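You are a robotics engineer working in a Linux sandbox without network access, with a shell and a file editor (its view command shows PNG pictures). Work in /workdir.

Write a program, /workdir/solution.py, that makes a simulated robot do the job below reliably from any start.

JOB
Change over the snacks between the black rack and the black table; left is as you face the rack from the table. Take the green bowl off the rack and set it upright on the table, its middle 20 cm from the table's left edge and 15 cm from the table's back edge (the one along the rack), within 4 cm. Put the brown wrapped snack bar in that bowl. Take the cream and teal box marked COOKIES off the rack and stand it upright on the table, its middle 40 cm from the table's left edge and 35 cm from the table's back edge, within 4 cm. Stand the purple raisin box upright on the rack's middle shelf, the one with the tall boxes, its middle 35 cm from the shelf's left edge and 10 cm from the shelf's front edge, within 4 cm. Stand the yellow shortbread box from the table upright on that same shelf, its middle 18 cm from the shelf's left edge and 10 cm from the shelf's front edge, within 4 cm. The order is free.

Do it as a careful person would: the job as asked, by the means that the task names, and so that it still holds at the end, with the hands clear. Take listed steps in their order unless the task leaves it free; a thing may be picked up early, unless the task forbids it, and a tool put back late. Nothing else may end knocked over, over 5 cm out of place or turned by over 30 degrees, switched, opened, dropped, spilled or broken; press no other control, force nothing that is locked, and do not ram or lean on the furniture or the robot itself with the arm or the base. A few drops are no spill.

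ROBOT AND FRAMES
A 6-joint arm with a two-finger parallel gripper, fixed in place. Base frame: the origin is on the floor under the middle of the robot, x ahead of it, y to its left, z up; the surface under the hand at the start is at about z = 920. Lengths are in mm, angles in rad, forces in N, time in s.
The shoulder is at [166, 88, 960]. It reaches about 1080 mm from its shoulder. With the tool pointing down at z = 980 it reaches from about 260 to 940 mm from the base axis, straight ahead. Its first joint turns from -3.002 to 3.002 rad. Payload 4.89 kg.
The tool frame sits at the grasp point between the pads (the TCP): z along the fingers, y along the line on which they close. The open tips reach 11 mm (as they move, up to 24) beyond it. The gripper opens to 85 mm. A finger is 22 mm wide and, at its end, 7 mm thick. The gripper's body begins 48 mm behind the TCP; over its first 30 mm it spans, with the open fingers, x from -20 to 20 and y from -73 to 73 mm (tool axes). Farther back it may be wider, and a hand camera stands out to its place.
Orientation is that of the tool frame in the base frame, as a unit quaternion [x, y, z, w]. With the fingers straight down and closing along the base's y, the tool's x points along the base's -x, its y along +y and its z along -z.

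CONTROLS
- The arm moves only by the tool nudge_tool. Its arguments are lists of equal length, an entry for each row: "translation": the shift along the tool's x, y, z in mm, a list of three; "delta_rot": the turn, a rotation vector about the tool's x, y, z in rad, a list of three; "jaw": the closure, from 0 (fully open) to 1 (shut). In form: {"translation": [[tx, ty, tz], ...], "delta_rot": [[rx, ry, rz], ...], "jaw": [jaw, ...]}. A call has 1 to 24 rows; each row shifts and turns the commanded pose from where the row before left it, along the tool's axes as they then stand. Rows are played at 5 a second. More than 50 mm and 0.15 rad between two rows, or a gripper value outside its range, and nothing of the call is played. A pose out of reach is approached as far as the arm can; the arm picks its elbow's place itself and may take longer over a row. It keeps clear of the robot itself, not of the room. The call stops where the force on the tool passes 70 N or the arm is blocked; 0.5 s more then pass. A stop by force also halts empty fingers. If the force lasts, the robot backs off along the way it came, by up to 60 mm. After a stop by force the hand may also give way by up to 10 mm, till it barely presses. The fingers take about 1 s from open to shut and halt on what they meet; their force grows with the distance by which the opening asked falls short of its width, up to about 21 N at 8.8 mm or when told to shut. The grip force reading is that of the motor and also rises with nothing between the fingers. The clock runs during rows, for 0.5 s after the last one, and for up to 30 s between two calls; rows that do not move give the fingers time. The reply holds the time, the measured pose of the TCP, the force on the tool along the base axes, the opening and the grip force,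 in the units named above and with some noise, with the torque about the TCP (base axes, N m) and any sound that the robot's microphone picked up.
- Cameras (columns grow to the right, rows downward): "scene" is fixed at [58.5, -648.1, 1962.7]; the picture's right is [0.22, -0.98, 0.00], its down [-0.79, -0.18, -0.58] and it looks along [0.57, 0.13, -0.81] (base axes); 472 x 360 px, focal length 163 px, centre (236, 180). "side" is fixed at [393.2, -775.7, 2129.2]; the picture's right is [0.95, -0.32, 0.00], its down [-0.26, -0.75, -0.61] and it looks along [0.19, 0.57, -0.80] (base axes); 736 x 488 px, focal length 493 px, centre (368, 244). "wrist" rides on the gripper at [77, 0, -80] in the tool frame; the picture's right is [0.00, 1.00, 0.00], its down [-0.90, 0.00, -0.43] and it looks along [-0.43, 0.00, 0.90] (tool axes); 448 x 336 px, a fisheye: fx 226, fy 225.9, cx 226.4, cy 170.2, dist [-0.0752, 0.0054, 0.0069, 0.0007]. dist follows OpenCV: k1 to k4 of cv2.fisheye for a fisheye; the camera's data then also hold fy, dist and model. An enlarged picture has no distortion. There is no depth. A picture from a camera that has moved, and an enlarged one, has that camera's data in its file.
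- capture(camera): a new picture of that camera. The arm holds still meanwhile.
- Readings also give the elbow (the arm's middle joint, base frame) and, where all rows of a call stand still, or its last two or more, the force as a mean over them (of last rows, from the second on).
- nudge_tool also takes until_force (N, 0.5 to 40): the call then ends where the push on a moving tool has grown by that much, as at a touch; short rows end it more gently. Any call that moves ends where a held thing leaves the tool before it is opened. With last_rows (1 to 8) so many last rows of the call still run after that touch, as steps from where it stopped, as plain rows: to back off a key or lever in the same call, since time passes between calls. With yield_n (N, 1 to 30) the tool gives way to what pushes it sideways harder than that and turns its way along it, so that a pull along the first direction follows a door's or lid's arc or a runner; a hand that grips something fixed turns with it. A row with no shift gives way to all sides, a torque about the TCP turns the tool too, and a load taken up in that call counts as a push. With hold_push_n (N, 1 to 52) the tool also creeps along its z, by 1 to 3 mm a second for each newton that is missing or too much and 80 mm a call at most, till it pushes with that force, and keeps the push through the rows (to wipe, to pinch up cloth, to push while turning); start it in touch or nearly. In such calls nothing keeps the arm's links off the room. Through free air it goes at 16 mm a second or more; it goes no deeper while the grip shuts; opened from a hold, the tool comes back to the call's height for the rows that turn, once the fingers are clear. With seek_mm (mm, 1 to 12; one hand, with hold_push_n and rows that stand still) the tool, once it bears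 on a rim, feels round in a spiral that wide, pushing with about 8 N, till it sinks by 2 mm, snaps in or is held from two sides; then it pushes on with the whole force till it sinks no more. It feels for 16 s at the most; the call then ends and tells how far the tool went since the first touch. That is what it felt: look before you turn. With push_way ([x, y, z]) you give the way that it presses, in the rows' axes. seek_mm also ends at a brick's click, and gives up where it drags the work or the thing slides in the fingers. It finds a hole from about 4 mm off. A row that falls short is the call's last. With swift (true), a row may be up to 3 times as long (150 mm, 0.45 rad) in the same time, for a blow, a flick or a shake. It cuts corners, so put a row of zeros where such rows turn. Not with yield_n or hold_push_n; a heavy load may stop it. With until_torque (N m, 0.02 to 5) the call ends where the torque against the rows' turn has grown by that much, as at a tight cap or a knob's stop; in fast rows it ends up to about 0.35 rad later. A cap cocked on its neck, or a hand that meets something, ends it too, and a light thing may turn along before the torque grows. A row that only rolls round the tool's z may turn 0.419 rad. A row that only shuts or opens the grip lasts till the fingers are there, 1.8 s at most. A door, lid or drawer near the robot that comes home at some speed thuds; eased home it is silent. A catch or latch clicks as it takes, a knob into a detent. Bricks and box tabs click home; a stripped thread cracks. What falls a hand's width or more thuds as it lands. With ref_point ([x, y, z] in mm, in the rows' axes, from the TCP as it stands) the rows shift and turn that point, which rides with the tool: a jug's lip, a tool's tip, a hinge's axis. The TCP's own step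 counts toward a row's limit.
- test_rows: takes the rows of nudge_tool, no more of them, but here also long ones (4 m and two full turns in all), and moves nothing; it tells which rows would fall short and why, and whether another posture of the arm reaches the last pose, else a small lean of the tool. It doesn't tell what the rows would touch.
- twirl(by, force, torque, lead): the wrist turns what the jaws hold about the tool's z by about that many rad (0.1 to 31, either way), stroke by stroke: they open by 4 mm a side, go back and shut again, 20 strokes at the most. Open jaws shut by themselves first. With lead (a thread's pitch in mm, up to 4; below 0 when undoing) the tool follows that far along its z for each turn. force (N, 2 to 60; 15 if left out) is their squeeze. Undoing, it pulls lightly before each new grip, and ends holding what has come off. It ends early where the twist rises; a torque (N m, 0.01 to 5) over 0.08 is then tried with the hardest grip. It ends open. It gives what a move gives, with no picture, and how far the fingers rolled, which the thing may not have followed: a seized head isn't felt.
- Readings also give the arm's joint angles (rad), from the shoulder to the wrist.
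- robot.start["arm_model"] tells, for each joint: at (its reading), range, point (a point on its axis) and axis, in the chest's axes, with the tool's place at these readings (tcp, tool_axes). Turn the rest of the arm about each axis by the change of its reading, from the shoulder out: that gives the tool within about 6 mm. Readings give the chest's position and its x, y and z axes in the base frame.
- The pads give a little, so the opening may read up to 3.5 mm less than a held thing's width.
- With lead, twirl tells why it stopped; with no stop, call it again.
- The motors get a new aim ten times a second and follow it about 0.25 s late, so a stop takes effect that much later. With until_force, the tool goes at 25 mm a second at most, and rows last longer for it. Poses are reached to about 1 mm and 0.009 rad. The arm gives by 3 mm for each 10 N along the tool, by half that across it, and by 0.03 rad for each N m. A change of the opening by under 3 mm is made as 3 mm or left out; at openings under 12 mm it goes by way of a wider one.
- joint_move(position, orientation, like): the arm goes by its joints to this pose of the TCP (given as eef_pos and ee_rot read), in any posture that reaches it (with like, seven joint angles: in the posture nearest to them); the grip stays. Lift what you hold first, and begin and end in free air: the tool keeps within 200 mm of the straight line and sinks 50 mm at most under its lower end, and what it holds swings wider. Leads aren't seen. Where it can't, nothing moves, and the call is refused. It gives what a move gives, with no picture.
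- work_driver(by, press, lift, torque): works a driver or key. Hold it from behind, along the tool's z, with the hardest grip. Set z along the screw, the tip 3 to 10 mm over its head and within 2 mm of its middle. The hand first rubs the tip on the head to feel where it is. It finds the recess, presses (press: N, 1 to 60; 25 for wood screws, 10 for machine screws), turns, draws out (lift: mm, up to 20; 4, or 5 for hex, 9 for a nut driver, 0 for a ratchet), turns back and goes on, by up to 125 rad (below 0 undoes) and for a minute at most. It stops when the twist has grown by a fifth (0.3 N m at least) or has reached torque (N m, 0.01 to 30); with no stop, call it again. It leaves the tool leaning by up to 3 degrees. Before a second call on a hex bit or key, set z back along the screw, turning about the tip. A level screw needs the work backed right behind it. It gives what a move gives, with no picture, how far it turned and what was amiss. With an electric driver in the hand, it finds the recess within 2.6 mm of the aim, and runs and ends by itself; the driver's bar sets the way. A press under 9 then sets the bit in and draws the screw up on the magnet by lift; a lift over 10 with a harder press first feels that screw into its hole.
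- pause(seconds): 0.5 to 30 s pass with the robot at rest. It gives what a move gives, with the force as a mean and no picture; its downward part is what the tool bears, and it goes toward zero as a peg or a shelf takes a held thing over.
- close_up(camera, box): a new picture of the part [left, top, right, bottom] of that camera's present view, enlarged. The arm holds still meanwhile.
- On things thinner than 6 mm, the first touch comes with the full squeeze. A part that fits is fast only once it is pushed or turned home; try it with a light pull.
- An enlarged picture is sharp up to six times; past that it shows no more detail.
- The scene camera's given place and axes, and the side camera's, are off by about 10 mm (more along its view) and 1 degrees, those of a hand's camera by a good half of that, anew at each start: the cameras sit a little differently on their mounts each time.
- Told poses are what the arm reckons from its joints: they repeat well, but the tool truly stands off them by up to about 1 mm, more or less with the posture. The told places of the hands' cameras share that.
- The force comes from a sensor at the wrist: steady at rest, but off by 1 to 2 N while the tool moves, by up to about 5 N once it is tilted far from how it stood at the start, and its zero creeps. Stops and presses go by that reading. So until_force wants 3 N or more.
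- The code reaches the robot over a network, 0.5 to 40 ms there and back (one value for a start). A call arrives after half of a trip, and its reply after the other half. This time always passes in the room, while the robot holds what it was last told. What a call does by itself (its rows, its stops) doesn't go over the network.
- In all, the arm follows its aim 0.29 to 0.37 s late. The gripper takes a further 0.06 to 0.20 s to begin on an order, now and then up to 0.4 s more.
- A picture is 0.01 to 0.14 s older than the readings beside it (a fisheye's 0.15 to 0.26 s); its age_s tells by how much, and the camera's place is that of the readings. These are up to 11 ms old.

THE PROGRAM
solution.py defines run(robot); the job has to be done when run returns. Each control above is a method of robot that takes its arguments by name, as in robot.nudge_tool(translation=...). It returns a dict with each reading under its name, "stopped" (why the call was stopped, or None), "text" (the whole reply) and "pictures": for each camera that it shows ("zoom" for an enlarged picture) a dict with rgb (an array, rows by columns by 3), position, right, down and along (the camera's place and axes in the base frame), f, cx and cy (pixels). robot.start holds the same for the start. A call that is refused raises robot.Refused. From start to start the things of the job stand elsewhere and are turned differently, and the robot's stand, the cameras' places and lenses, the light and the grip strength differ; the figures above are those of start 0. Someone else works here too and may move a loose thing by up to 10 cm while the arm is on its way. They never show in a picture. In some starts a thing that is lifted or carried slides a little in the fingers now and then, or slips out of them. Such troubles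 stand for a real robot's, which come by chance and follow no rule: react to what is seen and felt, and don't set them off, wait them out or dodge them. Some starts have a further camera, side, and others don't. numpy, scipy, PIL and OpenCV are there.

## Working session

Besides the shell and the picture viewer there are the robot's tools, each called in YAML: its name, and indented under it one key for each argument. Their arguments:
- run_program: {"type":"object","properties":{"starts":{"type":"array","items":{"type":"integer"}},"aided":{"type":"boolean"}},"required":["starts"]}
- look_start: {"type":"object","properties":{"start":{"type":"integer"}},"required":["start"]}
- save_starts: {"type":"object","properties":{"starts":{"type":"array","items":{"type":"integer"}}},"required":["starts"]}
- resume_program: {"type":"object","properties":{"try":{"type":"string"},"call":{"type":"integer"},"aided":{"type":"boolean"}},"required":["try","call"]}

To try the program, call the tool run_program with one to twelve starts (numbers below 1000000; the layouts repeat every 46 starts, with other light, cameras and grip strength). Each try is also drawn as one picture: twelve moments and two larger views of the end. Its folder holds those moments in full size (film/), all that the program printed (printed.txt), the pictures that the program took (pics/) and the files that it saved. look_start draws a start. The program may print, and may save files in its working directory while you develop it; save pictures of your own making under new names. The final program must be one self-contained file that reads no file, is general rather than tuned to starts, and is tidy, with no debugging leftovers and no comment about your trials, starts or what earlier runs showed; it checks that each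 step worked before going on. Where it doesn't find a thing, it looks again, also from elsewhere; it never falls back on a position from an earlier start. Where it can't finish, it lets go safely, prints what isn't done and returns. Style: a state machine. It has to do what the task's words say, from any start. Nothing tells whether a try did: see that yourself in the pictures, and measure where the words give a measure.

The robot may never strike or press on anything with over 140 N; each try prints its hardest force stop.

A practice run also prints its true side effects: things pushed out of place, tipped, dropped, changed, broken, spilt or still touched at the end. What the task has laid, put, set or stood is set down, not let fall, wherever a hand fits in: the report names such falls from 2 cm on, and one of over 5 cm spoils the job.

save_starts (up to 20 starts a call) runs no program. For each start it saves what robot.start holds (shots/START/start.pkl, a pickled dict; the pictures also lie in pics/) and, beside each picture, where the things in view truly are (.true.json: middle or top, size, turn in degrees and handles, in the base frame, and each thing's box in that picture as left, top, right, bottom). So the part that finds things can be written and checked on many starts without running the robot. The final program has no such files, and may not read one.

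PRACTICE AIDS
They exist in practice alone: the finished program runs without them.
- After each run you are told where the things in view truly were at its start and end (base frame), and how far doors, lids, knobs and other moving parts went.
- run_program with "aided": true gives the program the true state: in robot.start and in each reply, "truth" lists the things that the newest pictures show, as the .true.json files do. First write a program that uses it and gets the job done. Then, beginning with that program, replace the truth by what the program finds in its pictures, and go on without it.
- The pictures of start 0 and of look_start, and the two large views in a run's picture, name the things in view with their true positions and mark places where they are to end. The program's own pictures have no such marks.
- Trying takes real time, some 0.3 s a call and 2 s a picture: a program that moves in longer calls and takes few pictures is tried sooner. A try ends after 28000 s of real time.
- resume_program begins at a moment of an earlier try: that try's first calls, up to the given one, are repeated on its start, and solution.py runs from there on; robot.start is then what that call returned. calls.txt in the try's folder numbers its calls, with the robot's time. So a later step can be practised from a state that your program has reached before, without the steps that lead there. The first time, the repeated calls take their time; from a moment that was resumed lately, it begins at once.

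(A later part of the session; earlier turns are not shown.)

```bash
cd /workdir && ls && wc -l src/*.py && cat mk.sh && cat dev_tail.py
```

```text
__pycache__
b1.py
b2.py
b3.py
b4.py
b5.py
c1.py
cal0.py
camlib.py
cmp.py
cols.npy
d1.py
dev_tail.py
dev_truth_eyes.py
dx0_0.npy
dx0_1.npy
e1.py
e10.py
e11.py
e12.py
e13.py
e2.py
e3.py
e7.py
e8.py
e9.py
ed.py
ex_base.py
exp_base.py
f1.py
f2.py
f3.py
f4.py
f5.py
g1.py
g2.py
g3.py
g4.py
g5.py
g6.py
hv.py
ih.pkl
ih.py
ih10.py
ih2.py
ih3.py
ih4.py
ih5.py
ih6.py
ih7.py
ih8.py
ih9.py
ihc0.pkl
ihc1.pkl
k1.py
kin0.py
lay.py
m1.py
m2.py
m3.py
mk.sh
mk_aided.sh
mont.py
mounts.pkl
o1.py
o1.txt
o2.txt
offl.py
p1.py
p1a.txt
p1a_old.txt
p1b.sh
p1b.txt
p1b_old.txt
p2.py
p3.py
p4.py
p5.py
p6.py
p6.sh
p6a.txt
p6b.txt
p7.py
p7a.txt
p8.py
p9.py
p9a.txt
p9b.txt
peek.py
peek2.py
pics
pr.pkl
pr.py
pr2.py
pr3.pkl
pr3.py
pr4.py
probe_tail.py
q1.py
q2.py
q3.py
r1.py
r2.py
r3.py
r4.py
r5.py
r6.py
room0.py
runs
s1.py
sc.py
shots
showlog.py
sl.py
solution.py
src
src_ctx3
src_ctx4
src_ctx5
src_ctx6
src_ctx7
src_ctx8
start0
starts_q.pkl
t1.py
t2.pkl
t2.py
t2s.py
t3.py
t4.py
t5.py
t6.py
t7.py
t8.py
t9.pkl
t9.py
tab.py
tab2.py
v
v1.py
vf.pkl
vf.py
vf2.pkl
vf2.py
vf3.py
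vf4.py
vf5.pkl
vf5.py
vh.py
vs.py
vs0.pkl
vs1.pkl
x1.py
x2.py
x3.py
x4.py
    26 src/00_head.py
   283 src/10_arm.py
   194 src/15_room.py
   234 src/20_motion.py
   418 src/30_plan.py
   153 src/40_eyes.py
    83 src/42_fit.py
   107 src/44_find.py
   137 src/46_sight.py
   421 src/50_job.py
  2056 total
cat src/*.py dev_tail.py > solution.py; python -m py_compile solution.py


WEAK={}
UPSET={'all':[(0,330,-300,TABLE_Z),(1,400,-400,TABLE_Z),(3,300,-480,TABLE_Z),(2,520,-520,TABLE_Z)]}
def run(robot):
    import time,traceback,pickle,inspect
    np.set_printoptions(suppress=True,precision=1,linewidth=200)
    TN={'green bowl':'bowl'}; j=Job(robot); t0=time.time(); E=j.eyes; d=j.driver; tr={}; LOG=[]; TXT=[]; S={}
    def note(*a): TXT.append('[%.0f] '%d.reading['t']+' '.join(str(x) for x in a))
    def say(*a): print(*a); note(*a)
    aided='truth' in robot.start
    def upd(truth):
        for t in truth or []:
            if 'centre' in t and not(t['name']=='bowl' and t['centre'][2]>1580): tr[t['name']]=t
    base=None
    if aided:
        T=[t for t in robot.start['truth'] if t['name']=='black table'][0]; upd(robot.start['truth'])
        base=(Pose(vec(*T['top'][:2],0),about_z(rad(T['yaw'])))*Pose([-737.2,414.5,0])).inverse()
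    LOG.append(dict(start=robot.start,base=base and (base.p,base.R)))
    def err(thing,pose):
        t=tr.get(TN.get(thing.name,thing.name))
        if t is None or pose is None: return None
        q=j.arm.base*Pose(t['centre'],about_z(rad(t['yaw'])))
        return vec(*((pose.p-q.p)@q.R)[:2],0 if isinstance(thing,Bowl) else np.degrees(wrap(pose.yaw-q.yaw,np.pi)))
    cap=robot.capture
    class R:
        Refused=robot.Refused
        def __getattr__(s,k): return getattr(robot,k)
        def capture(s,**k):
            r=cap(**k); upd(r.get('truth'))
            LOG.append(dict(pic=r['pictures']['wrist'],truth=r.get('truth'),alltruth=dict(tr),reading={k:x for k,x in d.reading.items() if k not in('pictures','truth','text')},state=S.get('s'),thing=j.thing and j.thing.name,hold=j.hold and (j.hold.p,j.hold.R),
              caller=[f.function for f in inspect.stack()[2:6]],poses={t.name:t.pose and (t.pose.p,t.pose.R) for t in j.things},mybase=(j.arm.base.p,j.arm.base.R),mount=E.mount))
            return r
    d.robot=R()
    def hook(obj,name,after):
        f=getattr(obj,name)
        def g(*a,**k):
            if obj is j and not a: S['s']=name if name in STATES else S.get('s')
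            try: r=f(*a,**k)
            except Trouble: raise
            except Exception:
                if name in STATES: traceback.print_exc()
                raise
            after(r,*a,**k); return r
        g.__name__=name; setattr(obj,name,g)
    STATES='find_room survey choose approach swing_round drag take lift carry roll_upright set_down release recover inspect give_up finish'.split()
    def st(name):
        def after(n):
            if name=='choose' and n.__name__=='approach' and j.plan.state=='drag': say('  DRAG',j.thing.name,j.thing.pose.p,j.plan.track.p.round().tolist(),np.degrees(j.plan.track.yaw[2]).round(),j.plan.press.R[:,2].round(2))
            elif name=='choose' and n.__name__=='approach' and j.plan.state=='swing_round': say('  STROKE',j.thing.pose.p,np.degrees(j.thing.pose.yaw).round(),j.plan.stroke.tool.p,j.plan.stroke.tool.R.round(2).tolist())
            elif name=='choose' and n.__name__=='approach':
                z=j.plan.grip.tool.R[:,2]; note(f'PLAN {j.thing.name} az{np.degrees(np.arctan2(z[1],z[0])):.0f} dip{np.degrees(np.arcsin(-z[2])):.0f} cam{j.plan.grip.tool.R[2,0]:.1f} cost{j.plan.grip.cost:.0f} low{j.plan.low} to {j.plan.place.pose.p.round()}')
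            if name=='roll_upright': say('  rolled',(j.place.touch.p-j.place.tool.p).round(),'left',(d.tool.p-j.place.tool.p).round(),d.force,d.reading['stopped'] and d.reading['stopped'][:50])
            if name=='take':
                note('took',d.opening,d.grip,'give %.2f'%d.give)
                if j.thing.name in WEAK and not j.plan.low: j.thing.grip_force=13.
                if not WEAK and j.thing.grip_force and abs(d.grip-j.thing.grip_force)>5: say('  grip',j.thing.name,d.grip,d.opening)
            if name=='set_down':
                dz=d.tool.p[2]-j.place.tool.p[2]; note('down dz %.1f'%dz,d.force,d.opening,d.grip)
                if abs(dz)>12: say('  down',j.thing.name,'dz %.0f'%dz)
        return after
    for n in STATES: hook(j,n,st(n))
    def a_tune(fit,*a):
        e=base and (j.arm.base*base.inverse()); S['room']=e and vec(*(e.apply(vec(300,-150,0)[None])[0]-[300,-150,0])[:2],np.degrees(e.yaw))
        note('tune',len(E.first_views),'fit %.2f'%fit,'mount',E.mount,'roomerr',S['room'])
        if fit<(0.75 if len(E.first_views)<6 else .92) or (e and np.abs(S['room']).max()>(25 if len(E.first_views)<6 else 6)): say('  tune',len(E.first_views),'fit %.2f'%fit,S['room'])
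    hook(E,'fit_table',a_tune)
    ref=Finder.refine
    def refine(s,*a,**k):
        r=ref(s,*a,**k); S.setdefault('m',[]).append((r[1],r[0])); return r
    Finder.refine=refine
    def a_search(r,thing,views,places):
        M=S.pop('m'); m=max([x[0] for x in M if x[1] is r[0]] or [x[0] for x in M]); e=err(thing,r[0])
        t=('search',len(LOG)-1,thing.name,len(views),'merit %.2f'%m,r[0] and r[0].p.round(),r[0] and 'yaw %.0f tilt %.0f'%(np.degrees(r[0].yaw),np.degrees(r[0].tilt)),'err',e)
        (say if not r[1] or (e is not None and np.abs(e).max()>(7 if len(views)==2 else 15)) else note)(' ',*t)
    hook(E,'search',a_search)
    hook(E,'follow',lambda r,thing,*a: (note if r is thing.pose and np.abs(err(thing,r) if aided else 0).max()<12 else say)('  follow',len(LOG)-1,thing.name,'same' if r is thing.pose else r and (r.p-thing.pose.p).round(),'err',err(thing,thing.pose)))
    hook(E,'misses',lambda r,thing,*a: r and say('  misses',len(LOG)-1,thing.name,err(thing,thing.pose)))
    def a_play(r,tools,jaws=None,**o):
        tx=d.reading['text']
        if 'leant' in tx or 'thud' in tx: say('  TEXT',S.get('s'),[l for l in tx.split('\n') if 'leant' in l or 'thud' in l])
        if (r and not o) or (not r and np.linalg.norm(d.tool.p-tools.p[-1])>6): say('  PLAY',S.get('s'),str(r)[:60],d.tool.p,'aim',tools.p[-1],'' if r else (d.joints.round(2).tolist(),d.reading['text'][-300:]))
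    hook(d,'play',a_play)
    def a_hand(r,box,gripped,hold):
        t=tr.get(box.name); ex=''; LOG[-1]['inhand']=(gripped.p,gripped.R)
        e=d.tool*r; dc=np.linalg.norm(r.apply(box.corners())-hold.apply(box.corners()),axis=1).max()
        if t: c=j.arm.base.apply(vec(*t['centre'])[None])[0]; ex=('err',((e.p-c)@d.tool.R).round(),'true tilt',t.get('tilt',0))
        (note if dc<17 and (not t or np.linalg.norm(e.p-c)<14) else say)('   inhand',len(LOG)-1,S.get('s'),box.name[:5],'dc %.0f'%dc,(r.p-hold.p).round(),'tilt %.0f'%np.degrees(e.tilt),*ex)
    hook(E,'in_hand',a_hand)
    hook(E,'way_up',lambda r,box,views: say('  way_up',len(LOG)-1,box.name,len(views),r,'tilt %.0f'%np.degrees(box.pose.tilt)))
    for t in j.things: t.grip_force=WEAK.get(t.name,t.grip_force)
    hook(d,'set_opening',lambda r,o,**k: S.get('s')=='take' and note('   ask %.1f'%o,d.opening,d.grip))
    up=UPSET.get(round(robot.start['eef_pos'][1]),UPSET.get('all'))
    if callable(up): up=up(robot.start)
    if up:
        # practice only: lay a thing flat / upside down on purpose, then let the job go on
        carry=j.carry; todo=list(up)
        def carry2():
            t=j.thing; k=j.things.index(t); u=[x for x in todo if x[0]==k]
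            if not u: return carry()
            todo.remove(u[0]); _,x,y,top=u[0]; sp=j.planner.carrying(t,j.hold,TABLE,SHELF); rng=np.random.default_rng(0); n=1500
            if k==0: R=about_z(rng.uniform(0,7,n))@rotation(heading(rng.uniform(0,7,n))*rad(rng.uniform(138,152,(n,1))))
            else: R=about_z(rng.uniform(0,7,n))@rotation(np.outer(rng.choice([-1,1],n)*rad(rng.uniform(40,60,n)+25*(k==2)),[1,0,0]))
            low=(t.corners()@np.swapaxes(R,1,2))[...,2].min(1)
            tools=Pose(np.c_[x+rng.normal(0,25,n),y+rng.normal(0,25,n),top+rng.uniform(5,100 if k!=1 and k!=3 else 40,n)-low],R)*j.hold.inverse()
            q=j.arm.inverse(tools); ok=(sp.gaps(q)>12)&(j.planner.space(85.,t).gaps(q)>8)&(j.planner.space(85.,t).gaps_at(tools.backed(80+0*low))>8)
            for i in sorted(np.flatnonzero(ok),key=lambda i:np.abs(q[i]-d.joints).sum())[:10]:
                path=j.planner.carrying(t,j.hold).route(d.joints,q[i],15)
                if path is not None: break
            else: say('  NO UPSET'); return carry()
            j.travel(path,sp,.7); d.set_opening(85.); d.line(d.tool.backed(80),10); say('  UPSET',t.name)
            j.let_go(100.); t.fallen=True; return j.choose
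        carry2.__name__='carry'; j.carry=carry2
    try: j.run()
    except Exception: traceback.print_exc()
    print('t %.0f real %.0f pics %d'%(d.reading['t'],time.time()-t0,len(LOG)),'room',S.get('room'))
    LOG[0]['final']=(j.arm.base.p,j.arm.base.R,E.mount)
    pickle.dump(LOG,open('log.pkl','wb')); open('notes.txt','w').write('\n'.join(TXT)+'\n')
```

```bash
cd /workdir && cat src/00_head.py src/30_plan.py
```

```text
"""Changes over the snacks between the rack and the table.

The hand camera finds the furniture and the things, a model of the arm plans every grip and path,
and a state machine (class Job) carries the steps out and checks each of them.

Lengths are in mm and angles in rad. Once the furniture is found, everything is reckoned in the room
frame: its origin is on the floor under the table's back left corner, x runs to the right along the
back edge, y towards the rack and z up.
"""
from collections import Counter
from copy import copy
from functools import cached_property
from itertools import combinations
from types import SimpleNamespace

import cv2
import numpy as np
from scipy.ndimage import maximum_filter1d, uniform_filter1d
from scipy.optimize import least_squares
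from scipy.sparse.csgraph import dijkstra
from scipy.spatial import ConvexHull
from scipy.spatial.distance import cdist
from scipy.spatial.transform import Rotation

FAR_ENOUGH = 60.0
JOINT_LEVERS = np.array([700.0, 650, 500, 300, 260, 110])


# ----------------------------------------------------------------------------
# Grips, places and viewpoints
# ----------------------------------------------------------------------------
class Options:
    """Equally long stacks of candidates that are filtered and sorted together."""

    def __init__(self, **stacks):
        self.__dict__.update(stacks)

    def __getitem__(self, index):
        return Options(**{name: stack[index] for name, stack in vars(self).items()})

    def __len__(self):
        return len(self.cost)

    def cheapest_first(self):
        return self[np.argsort(self.cost, kind="stable")[:np.isfinite(self.cost).sum()]]


def crowding(gap, least, ample):
    """A cost that grows as a gap shrinks from ample to least, and forbids less."""
    with np.errstate(invalid="ignore"):
        return np.where(gap >= least, 30 * np.clip((ample - gap) / (ample - least), 0, 1) ** 2, np.inf)


def hand_gap(tools, opening, block):
    balls = hand_balls(opening)
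    return (block.distance(tools.apply(balls[:, :3])) - balls[:, 3]).min(-1)


def box_grips(thing):
    """Grips across the thickness of a box that stands on a narrow side.

    A grip is: tool (where the fingers close), way_in (their direction), hold (the thing in the tool
    frame once they have closed) and cost. A skewed grip turns the box as the fingers close.
    """
    pose = thing.pose
    lengthwise = np.cross(pose.R[:, 1], UP)
    length, height = np.abs(unit(lengthwise) @ pose.R) @ thing.size, np.abs(pose.R[2]) @ thing.size
    end, skew, dip, roll, inset, depth = grid(
        [0, np.pi], rad([0, -8, 8, -16, 16, -24, 24]), rad(np.r_[12:30:3, 30:76:5]), [0, np.pi],
        [18, 24, 32, 42, 56, length / 2], [12, 20, 30, 40, 50])
    azimuth = np.arctan2(lengthwise[1], lengthwise[0]) + end
    point = pose.p - heading(azimuth) * (length / 2 - inset)[:, None] + UP * (height / 2 - depth)[:, None]
    tool, square = Pose(point, aim(azimuth + skew, dip, roll)), Pose(point, aim(azimuth, dip, roll))
    lever = np.abs(length / 2 - inset - 5 * np.cos(dip))
    bite = depth + tip_reach(thing.width) * np.sin(dip) + 11 * np.cos(dip)
    cost = 0.008 * lever ** 2 + 0.04 * np.degrees(skew) ** 2 + 2 * (roll > 0)
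    cost += np.interp(bite, [20, 42, 60], [84, 18, 0])
    cost += crowding(np.minimum(hand_gap(tool, FULL_OPENING, thing.block()), 99), 5, 10)
    knuckles = square.apply(vec(0, 0, -28) + np.outer([-11, 11], [1, 0, 0]))
    cost[(palm_gap(square, thing) < 5) | (thing.block().distance(knuckles).min(1) < 0)] = np.inf
    way_in = unit(tool.R[..., 2] * [1, 1, 0.25 if thing.on_shelf else 1])
    return Options(tool=tool, way_in=way_in, hold=square.inverse() * pose, cost=cost)


def palm_gap(tools, thing):
    """The gap between a gripped thing and the hand, fingers aside."""
    balls = hand_balls(thing.width)
    balls = balls[balls[:, 2] < -50]
    return (thing.block().distance(tools.apply(balls[:, :3])) - balls[:, 3]).min(-1)


def box_pinches(thing):
    """Slanted pinches low on an end of an upright box, for one that offers no square grip."""
    pose, (length, thickness, height) = thing.pose, thing.size
    end, skew, dip, roll, level = grid([0, np.pi], rad(np.arange(-57.5, 58, 2.5)), rad(np.arange(5, 33, 2.5)),
                                       [0, np.pi], [0.36, 0.5, 0.68])
    azimuth, slant, side = pose.yaw + end, np.abs(skew), np.where(skew >= 0, 1, -1)[:, None]
    corner = pose.p - heading(azimuth) * length / 2 + heading(azimuth + np.pi / 2) * side * thickness / 2
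    cover = np.clip((FULL_OPENING - 10 - thickness / np.cos(slant)) / np.maximum(np.tan(slant), 1e-3), 5, 30)
    across = np.minimum((thickness / np.cos(slant) + cover * np.tan(slant)) / 2, 39)
    way_in = heading(azimuth + skew)
    rise = UP * (height * (level - 0.5))[:, None]
    point = corner + way_in * (cover - 11)[:, None] - heading(azimuth + skew + np.pi / 2) * side * across[:, None]
    square = Pose(pose.p - heading(azimuth) * (length / 2 - 20 + 12 * slant[:, None]) + rise, aim(azimuth, dip, roll))
    cost = np.degrees(slant) + 0.15 * np.maximum(np.degrees(slant) - 42, 0) ** 2 + 12 * level
    return Options(tool=Pose(point + rise, aim(azimuth + skew, dip, roll)), way_in=way_in,
                   hold=square.inverse() * pose, cost=cost)


def box_strokes(thing):
    """Strokes of the shut fingers that catch the far corner of a box's end and swing that end forward."""
    pose, (length, thickness, height) = thing.pose, thing.size
    end, skew, dip, roll, level, cover = grid([0, np.pi], rad(np.arange(-76, 77, 2.5)), rad(np.arange(5, 33, 2.5)),
                                              rad([0, 90, 180, 270]), [35, 48, 62], [12, 18, 26])
    azimuth, side = pose.yaw + end, np.sign(skew)
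    corner = pose.p - heading(azimuth) * length / 2 + heading(azimuth + side * np.pi / 2) * thickness / 2
    way_in = heading(azimuth + skew)
    tips = corner + way_in * cover[:, None] + heading(azimuth + skew + side * np.pi / 2) * 19
    tool = Pose(tips + UP * (level - height / 2)[:, None], aim(azimuth + skew, dip, roll)).backed(tip_reach(0 * dip))
    cost = np.degrees(np.abs(skew)) + 0.1 * level - cover + 12 * np.cos(roll) ** 2
    cost[(hand_gap(tool, 0, thing.block()) < 3) | (np.abs(skew) < rad(35))] = np.inf
    return Options(tool=tool, way_in=way_in, pull=heading(azimuth - side * rad(70)) * 85, cost=cost)


def bar_grips(bar):
    """Grips from above on the middle of the bar."""
    if abs(bar.pose.R[2, 1]) > 0.5:
        return None
    end, skew, dip, slide = grid([0, np.pi], rad([0, -10, 10, -20, 20, -30, 30]),
                                 rad([45, 55, 65, 75, 90, 105, 115, 125]), [0, -15, 15, -28, 28])
    azimuth = bar.pose.yaw + end
    axes, square = aim(azimuth + skew, dip, 0), aim(azimuth, dip, 0)
    tips = bar.pose.p + bar.pose.R[:, 0] * slide[:, None] + UP * (11 * np.abs(np.cos(dip)) - 6)[:, None]
    point = tips - axes[..., 2] * tip_reach(bar.width)
    cost = 0.3 * np.abs(np.degrees(dip) - 90) + 0.05 * np.degrees(skew) ** 2 + 0.6 * np.abs(slide)
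    return Options(tool=Pose(point, axes), way_in=axes[..., 2], hold=Pose(point, square).inverse() * bar.pose, cost=cost)


def bowl_grips(bowl):
    """Grips on the bowl's wall, one finger inside and one outside; the wall swings parallel to them."""
    azimuth, dip, roll = grid(rad(np.arange(0, 360, 5)), rad(np.arange(28, 63, 3.4)), [np.pi / 2, -np.pi / 2])
    wall = bowl.pose.p - heading(azimuth) * 62 + UP * (36 - bowl.size[2] / 2)
    tool = Pose(wall, aim(azimuth, dip, roll)).backed(9 + 0 * dip)
    square = Pose(wall, aim(azimuth, Bowl.WALL_SLOPE, roll)).backed(9 + 0 * dip)
    return Options(tool=tool, way_in=tool.R[..., 2], hold=square.inverse() * bowl.pose,
                   cost=0.03 * np.degrees(Bowl.WALL_SLOPE - dip) ** 2)


def flat_box_grips(box):
    """Level grips, one finger above and one below, on a box that lies flat and juts out over an edge."""
    azimuth, roll, short, aside = grid(rad(np.arange(0, 360, 6)), [np.pi / 2, -np.pi / 2], np.arange(30, 80, 7),
                                       np.arange(-36, 37, 12))
    tips = box.pose.p - heading(azimuth) * short[:, None] + heading(azimuth + np.pi / 2) * aside[:, None]
    tool = Pose(tips, aim(azimuth, 0, roll)).backed(tip_reach(box.width) + 0 * short)
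    pads = tool.apply(np.stack(grid([-8, 0, 8], [0], np.arange(-9, 22, 6)), 1))
    covered = (box.block().distance(pads) < 0).mean(1)
    cost = 0.005 * (short ** 2 + aside ** 2) + np.interp(covered, [0.4, 0.9], [40, 0])
    cost[(covered < 0.4) | (palm_gap(tool, box) < 5) | (hand_gap(tool, box.width, box.support) < 4)] = np.inf
    return Options(tool=tool, way_in=tool.R[..., 2], hold=tool.inverse() * box.pose, cost=cost)


def upturned_bowl_grips(bowl):
    """Level grips that begin with one finger under the rim of an upturned bowl that juts out over an edge.

    The hand then rises as it closes, which tips the bowl up on its far rim until the near wall lies between the pads.
    """
    azimuth, roll = grid(rad(np.arange(0, 360, 3)), [np.pi / 2, -np.pi / 2])
    tips = bowl.pose.p - heading(azimuth) * (bowl.size[0] / 2 - 17) + UP * (bowl.open_to / 2 - bowl.size[2] / 2 - 7)
    tool = Pose(tips, aim(azimuth, 0, roll)).backed(tip_reach(bowl.open_to) + 0 * roll)
    square = Pose(vec(-62, 0, 36 - bowl.size[2] / 2), aim(0, Bowl.WALL_SLOPE, -roll)).backed(9 + 0 * roll)
    return Options(tool=tool, way_in=tool.R[..., 2], hold=square.inverse(), cost=0 * roll,
                   rise=heading(azimuth) * 82 + UP * 98)


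class Planner:
    def __init__(self, driver, things):
        self.driver, self.arm, self.things = driver, driver.arm, things
        self.bowl, self.bar = things[0], things[-1]

    def blocks(self, *but):
        """All that is in the room, but for the given things and blocks."""
        if self.bowl in but and self.bowl.contains(self.bar.pose):
            but += (self.bar,)
        return ([block for block in FURNITURE if block not in but]
                + [thing.whereabouts() for thing in self.things if thing not in but])

    def space(self, opening, *but):
        return Space(self.arm, self.blocks(*but), opening)

    def carrying(self, thing, hold, *load_may_touch, sag=0.0):
        """The space for the hand with a thing in it, which may have slid down in the fingers by sag."""
        outline = thing.outline()
        outline[outline[:, 2] < 0] -= UP * sag
        return Space(self.arm, self.blocks(thing), thing.width, hold.apply(outline), self.blocks(thing, *load_may_touch))

    def grips(self, thing, pinch=False):
        """The grips that the arm can make, best first, each with a pose before it and one after it."""
        makers = {Bowl: (bowl_grips, upturned_bowl_grips), Box: (box_grips, flat_box_grips), Bar: (bar_grips,)}
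        grips = box_pinches(thing) if pinch else makers[type(thing)][bool(thing.lying)](thing)
        if grips is None:
            return []
        grips = grips.cheapest_first()
        opening = thing.open_to
        grips.before = grips.tool.shifted(-grips.way_in * thing.run_up)
        grips.cost += crowding(self.space(opening, thing, TABLE).gaps_at(grips.tool), 5, 18)
        grips.cost[hand_gap(grips.tool, opening, TABLE) < 3] = np.inf
        if thing is self.bowl and thing.contains(self.bar.pose):
            grips.cost += 3 * crowding(hand_gap(grips.tool, opening, self.bar.block()), -20, 15)
        grips.cost[Space(self.arm, [TABLE], opening).gaps_at(grips.tool.shifted(UP * 10)) < 12] = np.inf
        grips = grips.cheapest_first()
        grips.cost += crowding(self.space(opening).gaps_at(grips.before), 7, 20)
        grips.cost += self.strain(self.arm.inverse(grips.tool))
        return grips.cheapest_first()

    def strain(self, q):
        """A cost for postures with little room to move on."""
        to_stop = np.minimum(q - self.arm.low, self.arm.high - q).min(1)
        cost = crowding(q[:, 2], 0.14, 0.5) + crowding(to_stop, 0.04, 0.15) + crowding(np.sin(q[:, 4]), 0.25, 0.4)
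        folded = np.fmax([-0.5 - q[:, 1], q[:, 2] - 2.4, (q[:, 4] - 2.35) * np.sin(q[:, 5]) ** 2], 0)
        return cost / 3 + 40 * folded.sum(0)

    def lift_off(self, thing, tool, hold, low=False):
        """The pose to which a gripped thing is first raised."""
        space = self.carrying(thing, hold, thing.support, *([self.bowl] if isinstance(thing, Bar) else []))
        rise, back = grid([10] if low else [10, 16, 24, 32, 42, 52], [0, 12, 25, 45])
        tools = Pose(tool.p + UP * rise[:, None] + unit((self.arm.pivot - tool.p) * [1, 1, 0]) * back[:, None],
                     np.tile(tool.R, (len(rise), 1, 1)))
        q = self.arm.inverse(tools)
        cost = crowding(space.gaps(q), 2, 22) + self.strain(q) - 0.5 * rise + 0.15 * back
        return tools[np.argmin(cost)] if np.isfinite(cost).any() else None

    def way_out(self, thing):
        """A pose straight back from the thing that the hand is at, reached without nearing anything else."""
        tool, space = self.driver.tool, self.space(thing.open_to, thing)
        back = -tool.R[:, 2]
        for distance in (90, 55, 25):
            for way in (back + 0.3 * UP, back, back * [1, 1, 0.3], back * [1, 1, 0], UP):
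                goal = tool.shifted(unit(way) * distance)
                path = space.straight(tool, goal)
                if path is not None and space.gaps(path).min() > min(space.gaps(path[0])[0] - 1, 8):
                    return goal
        return None

    def goal_poses(self, thing):
        """Poses in which the thing has reached its goal, and what each costs."""
        if isinstance(thing, Bar):
            yaw = rad(np.arange(0, 360, 15))
            places = self.bowl.pose.p + UP * 19 - heading(yaw) * 8
            return Pose(places, about_z(yaw) @ rotation([0, rad(20), 0])), 0 * yaw
        yaw, dx, dy = grid(rad(np.arange(0, 360, 10)), [0, -13, 13], [0, -13, 13])
        return thing.standing_at(thing.goal + np.stack([dx, dy, 0 * dx], 1), yaw), np.hypot(dx, dy) * 1.2

    def places(self, thing, hold, poses, cost, joints, low=False, swung=None):
        """Of the poses for a held thing, those that the arm can set it down in and draw back from.

        A thing that hangs in a swung hold first touches with its lowest edge, and is then rolled into the given hold.
        """
        support, swung = SHELF if poses.p[0, 2] > SHELF_Z else TABLE, swung or hold
        touched = [self.bowl] if isinstance(thing, Bar) else []
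        places = Options(pose=poses, tool=poses * hold.inverse(), cost=cost.copy(), index=np.arange(len(cost)))
        q = self.arm.inverse(places.tool)
        places.cost += self.strain(q) + 0.008 * np.linalg.norm((q - joints) * JOINT_LEVERS, axis=1)
        places = places.cheapest_first()
        opening = thing.release_to
        down = Space(self.arm, self.blocks(thing, *touched), opening, hold.apply(thing.outline()),
                     self.blocks(thing, support, *touched))
        places.cost += crowding(down.gaps_at(places.tool), 6, 24)
        places = places.cheapest_first()
        corners = (places.tool * swung).apply(thing.corners())
        lowest = np.arange(len(places)), np.argmin(corners[..., 2], 1)
        places.edge = places.pose.apply(thing.corners())[lowest]
        places.touch = places.tool.shifted(places.edge - corners[lowest])
        rises = vec(10) if low else vec(90, 52, 26) if support is TABLE and isinstance(thing, Box) else vec(52, 40, 26)
        raised = self.carrying(thing, swung, support)
        costs = [crowding(raised.gaps_at(places.touch.shifted(UP * rise)), 7, 20) + 8 * i for i, rise in enumerate(rises)]
        places.above = places.touch.shifted(np.outer(rises[np.argmin(costs, 0)], UP))
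        places.cost += np.min(costs, 0)
        way_out = places.tool.R[..., 2] * [1, 1, 0.3 if support is SHELF and not isinstance(thing, Bowl) else 1]
        places.after = places.tool.shifted(-unit(way_out) * 70)
        places.cost += crowding(self.space(opening, thing).gaps_at(places.after), 7, 20)
        return places.cheapest_first()

    def carry_route(self, thing, hold, start, place, low=False):
        goal = self.arm.inverse(place.above)[0]
        if low:
            return self.carrying(thing, hold, SHELF).route(start, goal, 12)
        for sag in (24, 0):
            path = self.carrying(thing, hold, sag=sag).route(start, goal, 22)
            if path is not None:
                return path
        return None

    def transfer(self, thing, poses, cost, pinch=False):
        """The best way to take the thing to one of the poses, or None."""
        grips = self.grips(thing, pinch)
        if not len(grips):
            return None
        ways = grips.hold.R[:, :, 2] if thing.lying else grips.tool.R[:, 2]
        kinds = np.c_[ways, np.sign(grips.hold.R[:, 2, 0]) * isinstance(thing, Box)]
        for detail in (kinds, np.c_[kinds, np.round(grips.hold.p / 25)]):
            firsts = np.sort(np.unique(np.round(detail, 2), axis=0, return_index=True)[1])
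            for total, grip, place in self.pairs(thing, grips[firsts[:150]], poses, cost, pinch):
                raised = self.lift_off(thing, grip.tool.shifted(getattr(grip, "rise", 0)), grip.hold, pinch)
                if raised is None:
                    continue
                if self.carry_route(thing, grip.hold, self.arm.inverse(raised)[0], place, pinch) is None:
                    continue
                path = self.space(thing.open_to).route(self.driver.joints, self.arm.inverse(grip.before)[0])
                if path is not None:
                    return SimpleNamespace(state="take", path=path, grip=grip, place=place, poses=poses, pose_cost=cost,
                                           low=pinch, cost=total, troubles=0,
                                           watched=8 * (isinstance(thing, Box) and not pinch))
        return None

    def stroke(self, thing):
        """The best way to swing round a box that the fingers cannot take as it stands, or None."""
        strokes = box_strokes(thing).cheapest_first()
        strokes.cost += self.strain(self.arm.inverse(strokes.tool))
        strokes.before = strokes.tool.shifted(-strokes.way_in * thing.run_up)
        for name, space in (("tool", self.space(0, thing)), ("before", self.space(FULL_OPENING, thing))):
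            for share in (0, 1):
                strokes = strokes.cheapest_first()
                strokes.cost += crowding(space.gaps_at(getattr(strokes, name).shifted(share * strokes.pull)), 6, 18)
        strokes = strokes.cheapest_first()
        for stroke in (strokes[i] for i in range(min(len(strokes), 3))):
            path = self.space(FULL_OPENING).route(self.driver.joints, self.arm.inverse(stroke.before)[0])
            if path is not None:
                return SimpleNamespace(state="swing_round", path=path, stroke=stroke)
        return None

    def ledge_cost(self, thing, pose):
        """What it would cost to grip a lying thing in another pose; less where there is a choice of grips."""
        model = copy(thing)
        model.pose = pose
        grips = Planner(self.driver, [model if other is thing else other for other in self.things]).grips(model)
        return grips.cost[0] + 60 / np.sqrt(len(grips)) if len(grips) else np.inf

    def tracks(self, thing, turn):
        """Clear tracks, best first, on which a lying thing slides to a ledge with one bend at most, and turns so far."""
        start, outline = thing.pose.p, thing.outline() @ thing.pose.R.T
        blocks, turns = self.blocks(thing, thing.support), about_z(turn * np.clip(np.linspace(-1, 1, 31), 0, 1))
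        margin = min(least_gap((start + outline)[None], 0, blocks)[0] - 1, 8)
        bends = [start] + [vec(x, y, start[2]) for x, y, _ in places_on(TABLE_Z, 70) if not thing.on_shelf]
        tracks = []
        for end in (vec(*spot, start[2]) for spot in LEDGES[thing.top]):
            cost = self.ledge_cost(thing, Pose(end, turns[-1] @ thing.pose.R))
            lengths = cdist(bends, [start, end]).sum(1)
            for i in np.argsort(lengths)[:60] if cost < np.inf else []:
                track = Pose(np.concatenate([np.linspace(start, bends[i], 16), np.linspace(bends[i], end, 16)[1:]]), turns)
                if least_gap(track.apply(outline), 0, blocks).min() > margin:
                    tracks.append((cost + 0.05 * lengths[i], track))
                    break
        return [track for _, track in sorted(tracks, key=lambda item: item[0])]

    def drag(self, thing):
        """The best way to drag a lying thing to a ledge under the finger tips, or None."""
        azimuth, dip, roll = grid(rad(np.arange(0, 360, 15)), rad([90, 70, 50, 34, 25]), [0, np.pi])
        tips = Pose(np.outer(thing.pose.p[2] - thing.top + 11 * np.cos(dip), UP), aim(azimuth, dip, roll))
        presses, space = tips.backed(tip_reach(PRESS_OPENING) + 0 * dip), self.space(PRESS_OPENING, thing)
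        for turn in rad([0, 40, -40, 80] if isinstance(thing, Box) else [0]):
            for track in self.tracks(thing, turn)[:6]:
                tools = [track[i] * presses for i in range(len(track.p))]
                tools = [tools[0].backed(45 + 0 * dip).shifted(UP * 20), *tools, tools[-1].shifted(UP * 30)]
                q = np.array([self.arm.inverse(tool) for tool in tools])
                cost = np.max([crowding(space.gaps(row), 7, 24) + self.strain(row) for row in q], 0) + 10 * np.cos(dip)
                cost[~(np.abs(np.diff(q, axis=0)).max((0, 2)) < 0.8)] = np.inf
                best = np.argmin(cost)
                path = self.space(thing.open_to).route(self.driver.joints, q[0, best]) if cost[best] < np.inf else None
                if path is not None:
                    return SimpleNamespace(state="drag", path=path, press=presses[best], track=track[::15])
        return None

    def pairs(self, thing, grips, poses, cost, low, count=3):
        """The few best pairs of a grip and a place, by the sum of their costs."""
        pairs = []
        for i in range(len(grips)):
            grip = grips[i]
            if len(pairs) == count and grip.cost + cost.min() + 6 > pairs[-1][0]:
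                break
            places = self.places(thing, grip.hold, poses, cost, self.arm.inverse(grip.tool)[0], low)
            if len(places):
                pairs = sorted(pairs + [(grip.cost + places.cost[0], grip, places[0])], key=lambda p: p[0])[:count]
        return pairs

    def parking_poses(self, thing, top, swung=False):
        """Poses on a top from which it is easy to take the thing on; a fallen or swung one may be stood on an end."""
        if top == SHELF_Z:
            x, y, turn = grid(np.arange(300, 520, 35), [135, 160], rad(np.arange(0, 360, 10)))
        else:
            x, y, turn = grid(np.arange(200, 620, 80), np.arange(-600, -140, 90), rad(np.arange(0, 360, 20)))
        places = np.stack([x, y, 0 * x + top], 1)
        offset = places - self.arm.pivot
        bearing = np.arctan2(offset[:, 1], offset[:, 0])
        facing = wrap(turn - (rad(72) if top == SHELF_Z else bearing), np.pi)
        cost = 0.03 * np.degrees(facing) ** 2 + 0.1 * np.abs(np.hypot(offset[:, 0], offset[:, 1]) - 650)
        way = np.linalg.norm((places - thing.pose.p)[:, :2], axis=1)
        cost += 0.03 * way + 80 * (thing.upright and top == TABLE_Z) * (way < 30)
        if top == TABLE_Z:
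            for other in self.things:
                if other is not thing and other.goal is not None and other.goal[2] == top:
                    cost[np.linalg.norm(places - other.goal, axis=1) < 190] = np.inf
        if isinstance(thing, Box) and top != thing.goal[2]:
            cost += np.minimum(self.onward_cost(thing, thing.standing_at(places, turn), cost), 150)
        any_way_up = isinstance(thing, Box) and (swung or not thing.upright)
        pitch, index = grid(rad([0, 90, -90, 180]) if any_way_up else [0], np.argsort(cost)[:250])
        index = index.astype(int)
        axes = about_z(turn[index]) @ rotation(np.outer(pitch, [0, 1, 0]))
        top_away = (axes[..., 2] * heading(bearing[index])).sum(1)
        poses = Pose(places[index] + np.outer(np.abs(axes[:, 2]) @ thing.size / 2, UP), axes)
        return poses, cost[index] + 50 * np.abs(pitch) + 20 * top_away

    def onward_cost(self, box, poses, cost):
        """What it would cost to take a box on to its goal from each of the upright poses whose cost is finite."""
        model, best, joints = copy(box), np.full(len(cost), np.inf), self.driver.joints
        model.pose = box.standing_at(box.goal, 0)
        grips = box_grips(model).cheapest_first()
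        for i in np.unique(np.round(grips.hold.R[:, :, 0], 2), axis=0, return_index=True)[1]:
            goals = self.places(box, grips.hold[i], *self.goal_poses(box), joints)
            if len(goals):
                here = self.places(box, grips.hold[i], poses, np.where(cost < np.inf, grips.cost[i], np.inf), joints)
                best[here.index] = np.minimum(best[here.index], here.cost + goals.cost[0])
        return best - min(best.min(), 150)

    def viewpoints(self, target, distance, space, hidden, least, taken, side=None):
        """Postures, best first, from which the hand camera sees a point freely and unlike in the views taken."""
        azimuth, dip, roll, scale, aside = grid(rad(np.arange(-150, 180, 15)), rad(np.arange(0, 116, 11.5)),
                                                rad([0, 80, -80, 165, -165]), [0.8, 1, 1.25, 1.55], [-0.3, -0.1])
        axes = aim(azimuth, dip, roll)
        sight = unit(axes @ CAMERA_ON_HAND.R[:, 2] + (axes @ CAMERA_ON_HAND.R[:, 1]) * aside[:, None])
        eye = target - sight * (distance * scale)[:, None]
        q = self.arm.inverse(Pose(eye - axes @ CAMERA_ON_HAND.p, axes))
        cost = (self.strain(q) + 50 * np.abs(np.log(scale)) + 0.7 * np.degrees(np.arccos(-sight[:, 2]))
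                + 0.015 * np.linalg.norm((q - self.driver.joints) * JOINT_LEVERS, axis=1))
        cost += 25 * (target[2] > SHELF_Z) * (1 - unit(sight[:, :2])[:, 1]) + (0 if side is None else 90 * sight @ side)
        for view in taken:
            cost += 40 * np.clip(1 - np.linalg.norm(eye - view.camera.p, axis=1) / (0.45 * distance), 0, 1)
            cost += 12 * np.clip(axes[..., 1] @ view.camera.R[:, 0], 0, 1)
        views = Options(q=q, eye=eye, cost=cost).cheapest_first()
        ray = views.eye[:, None] + np.linspace(0, 0.8, 16)[:, None] * (target - views.eye)[:, None]
        unsure = [thing for thing in self.things if thing.pose is None or thing.doubt]
        views.cost += crowding(least_gap(ray, 0, self.blocks(*hidden, *unsure)), 15, 50)
        views = views.cheapest_first()[:2500]
        views.cost += crowding(space.gaps(views.q), least, FAR_ENOUGH) / 2
        return views.cheapest_first()
```

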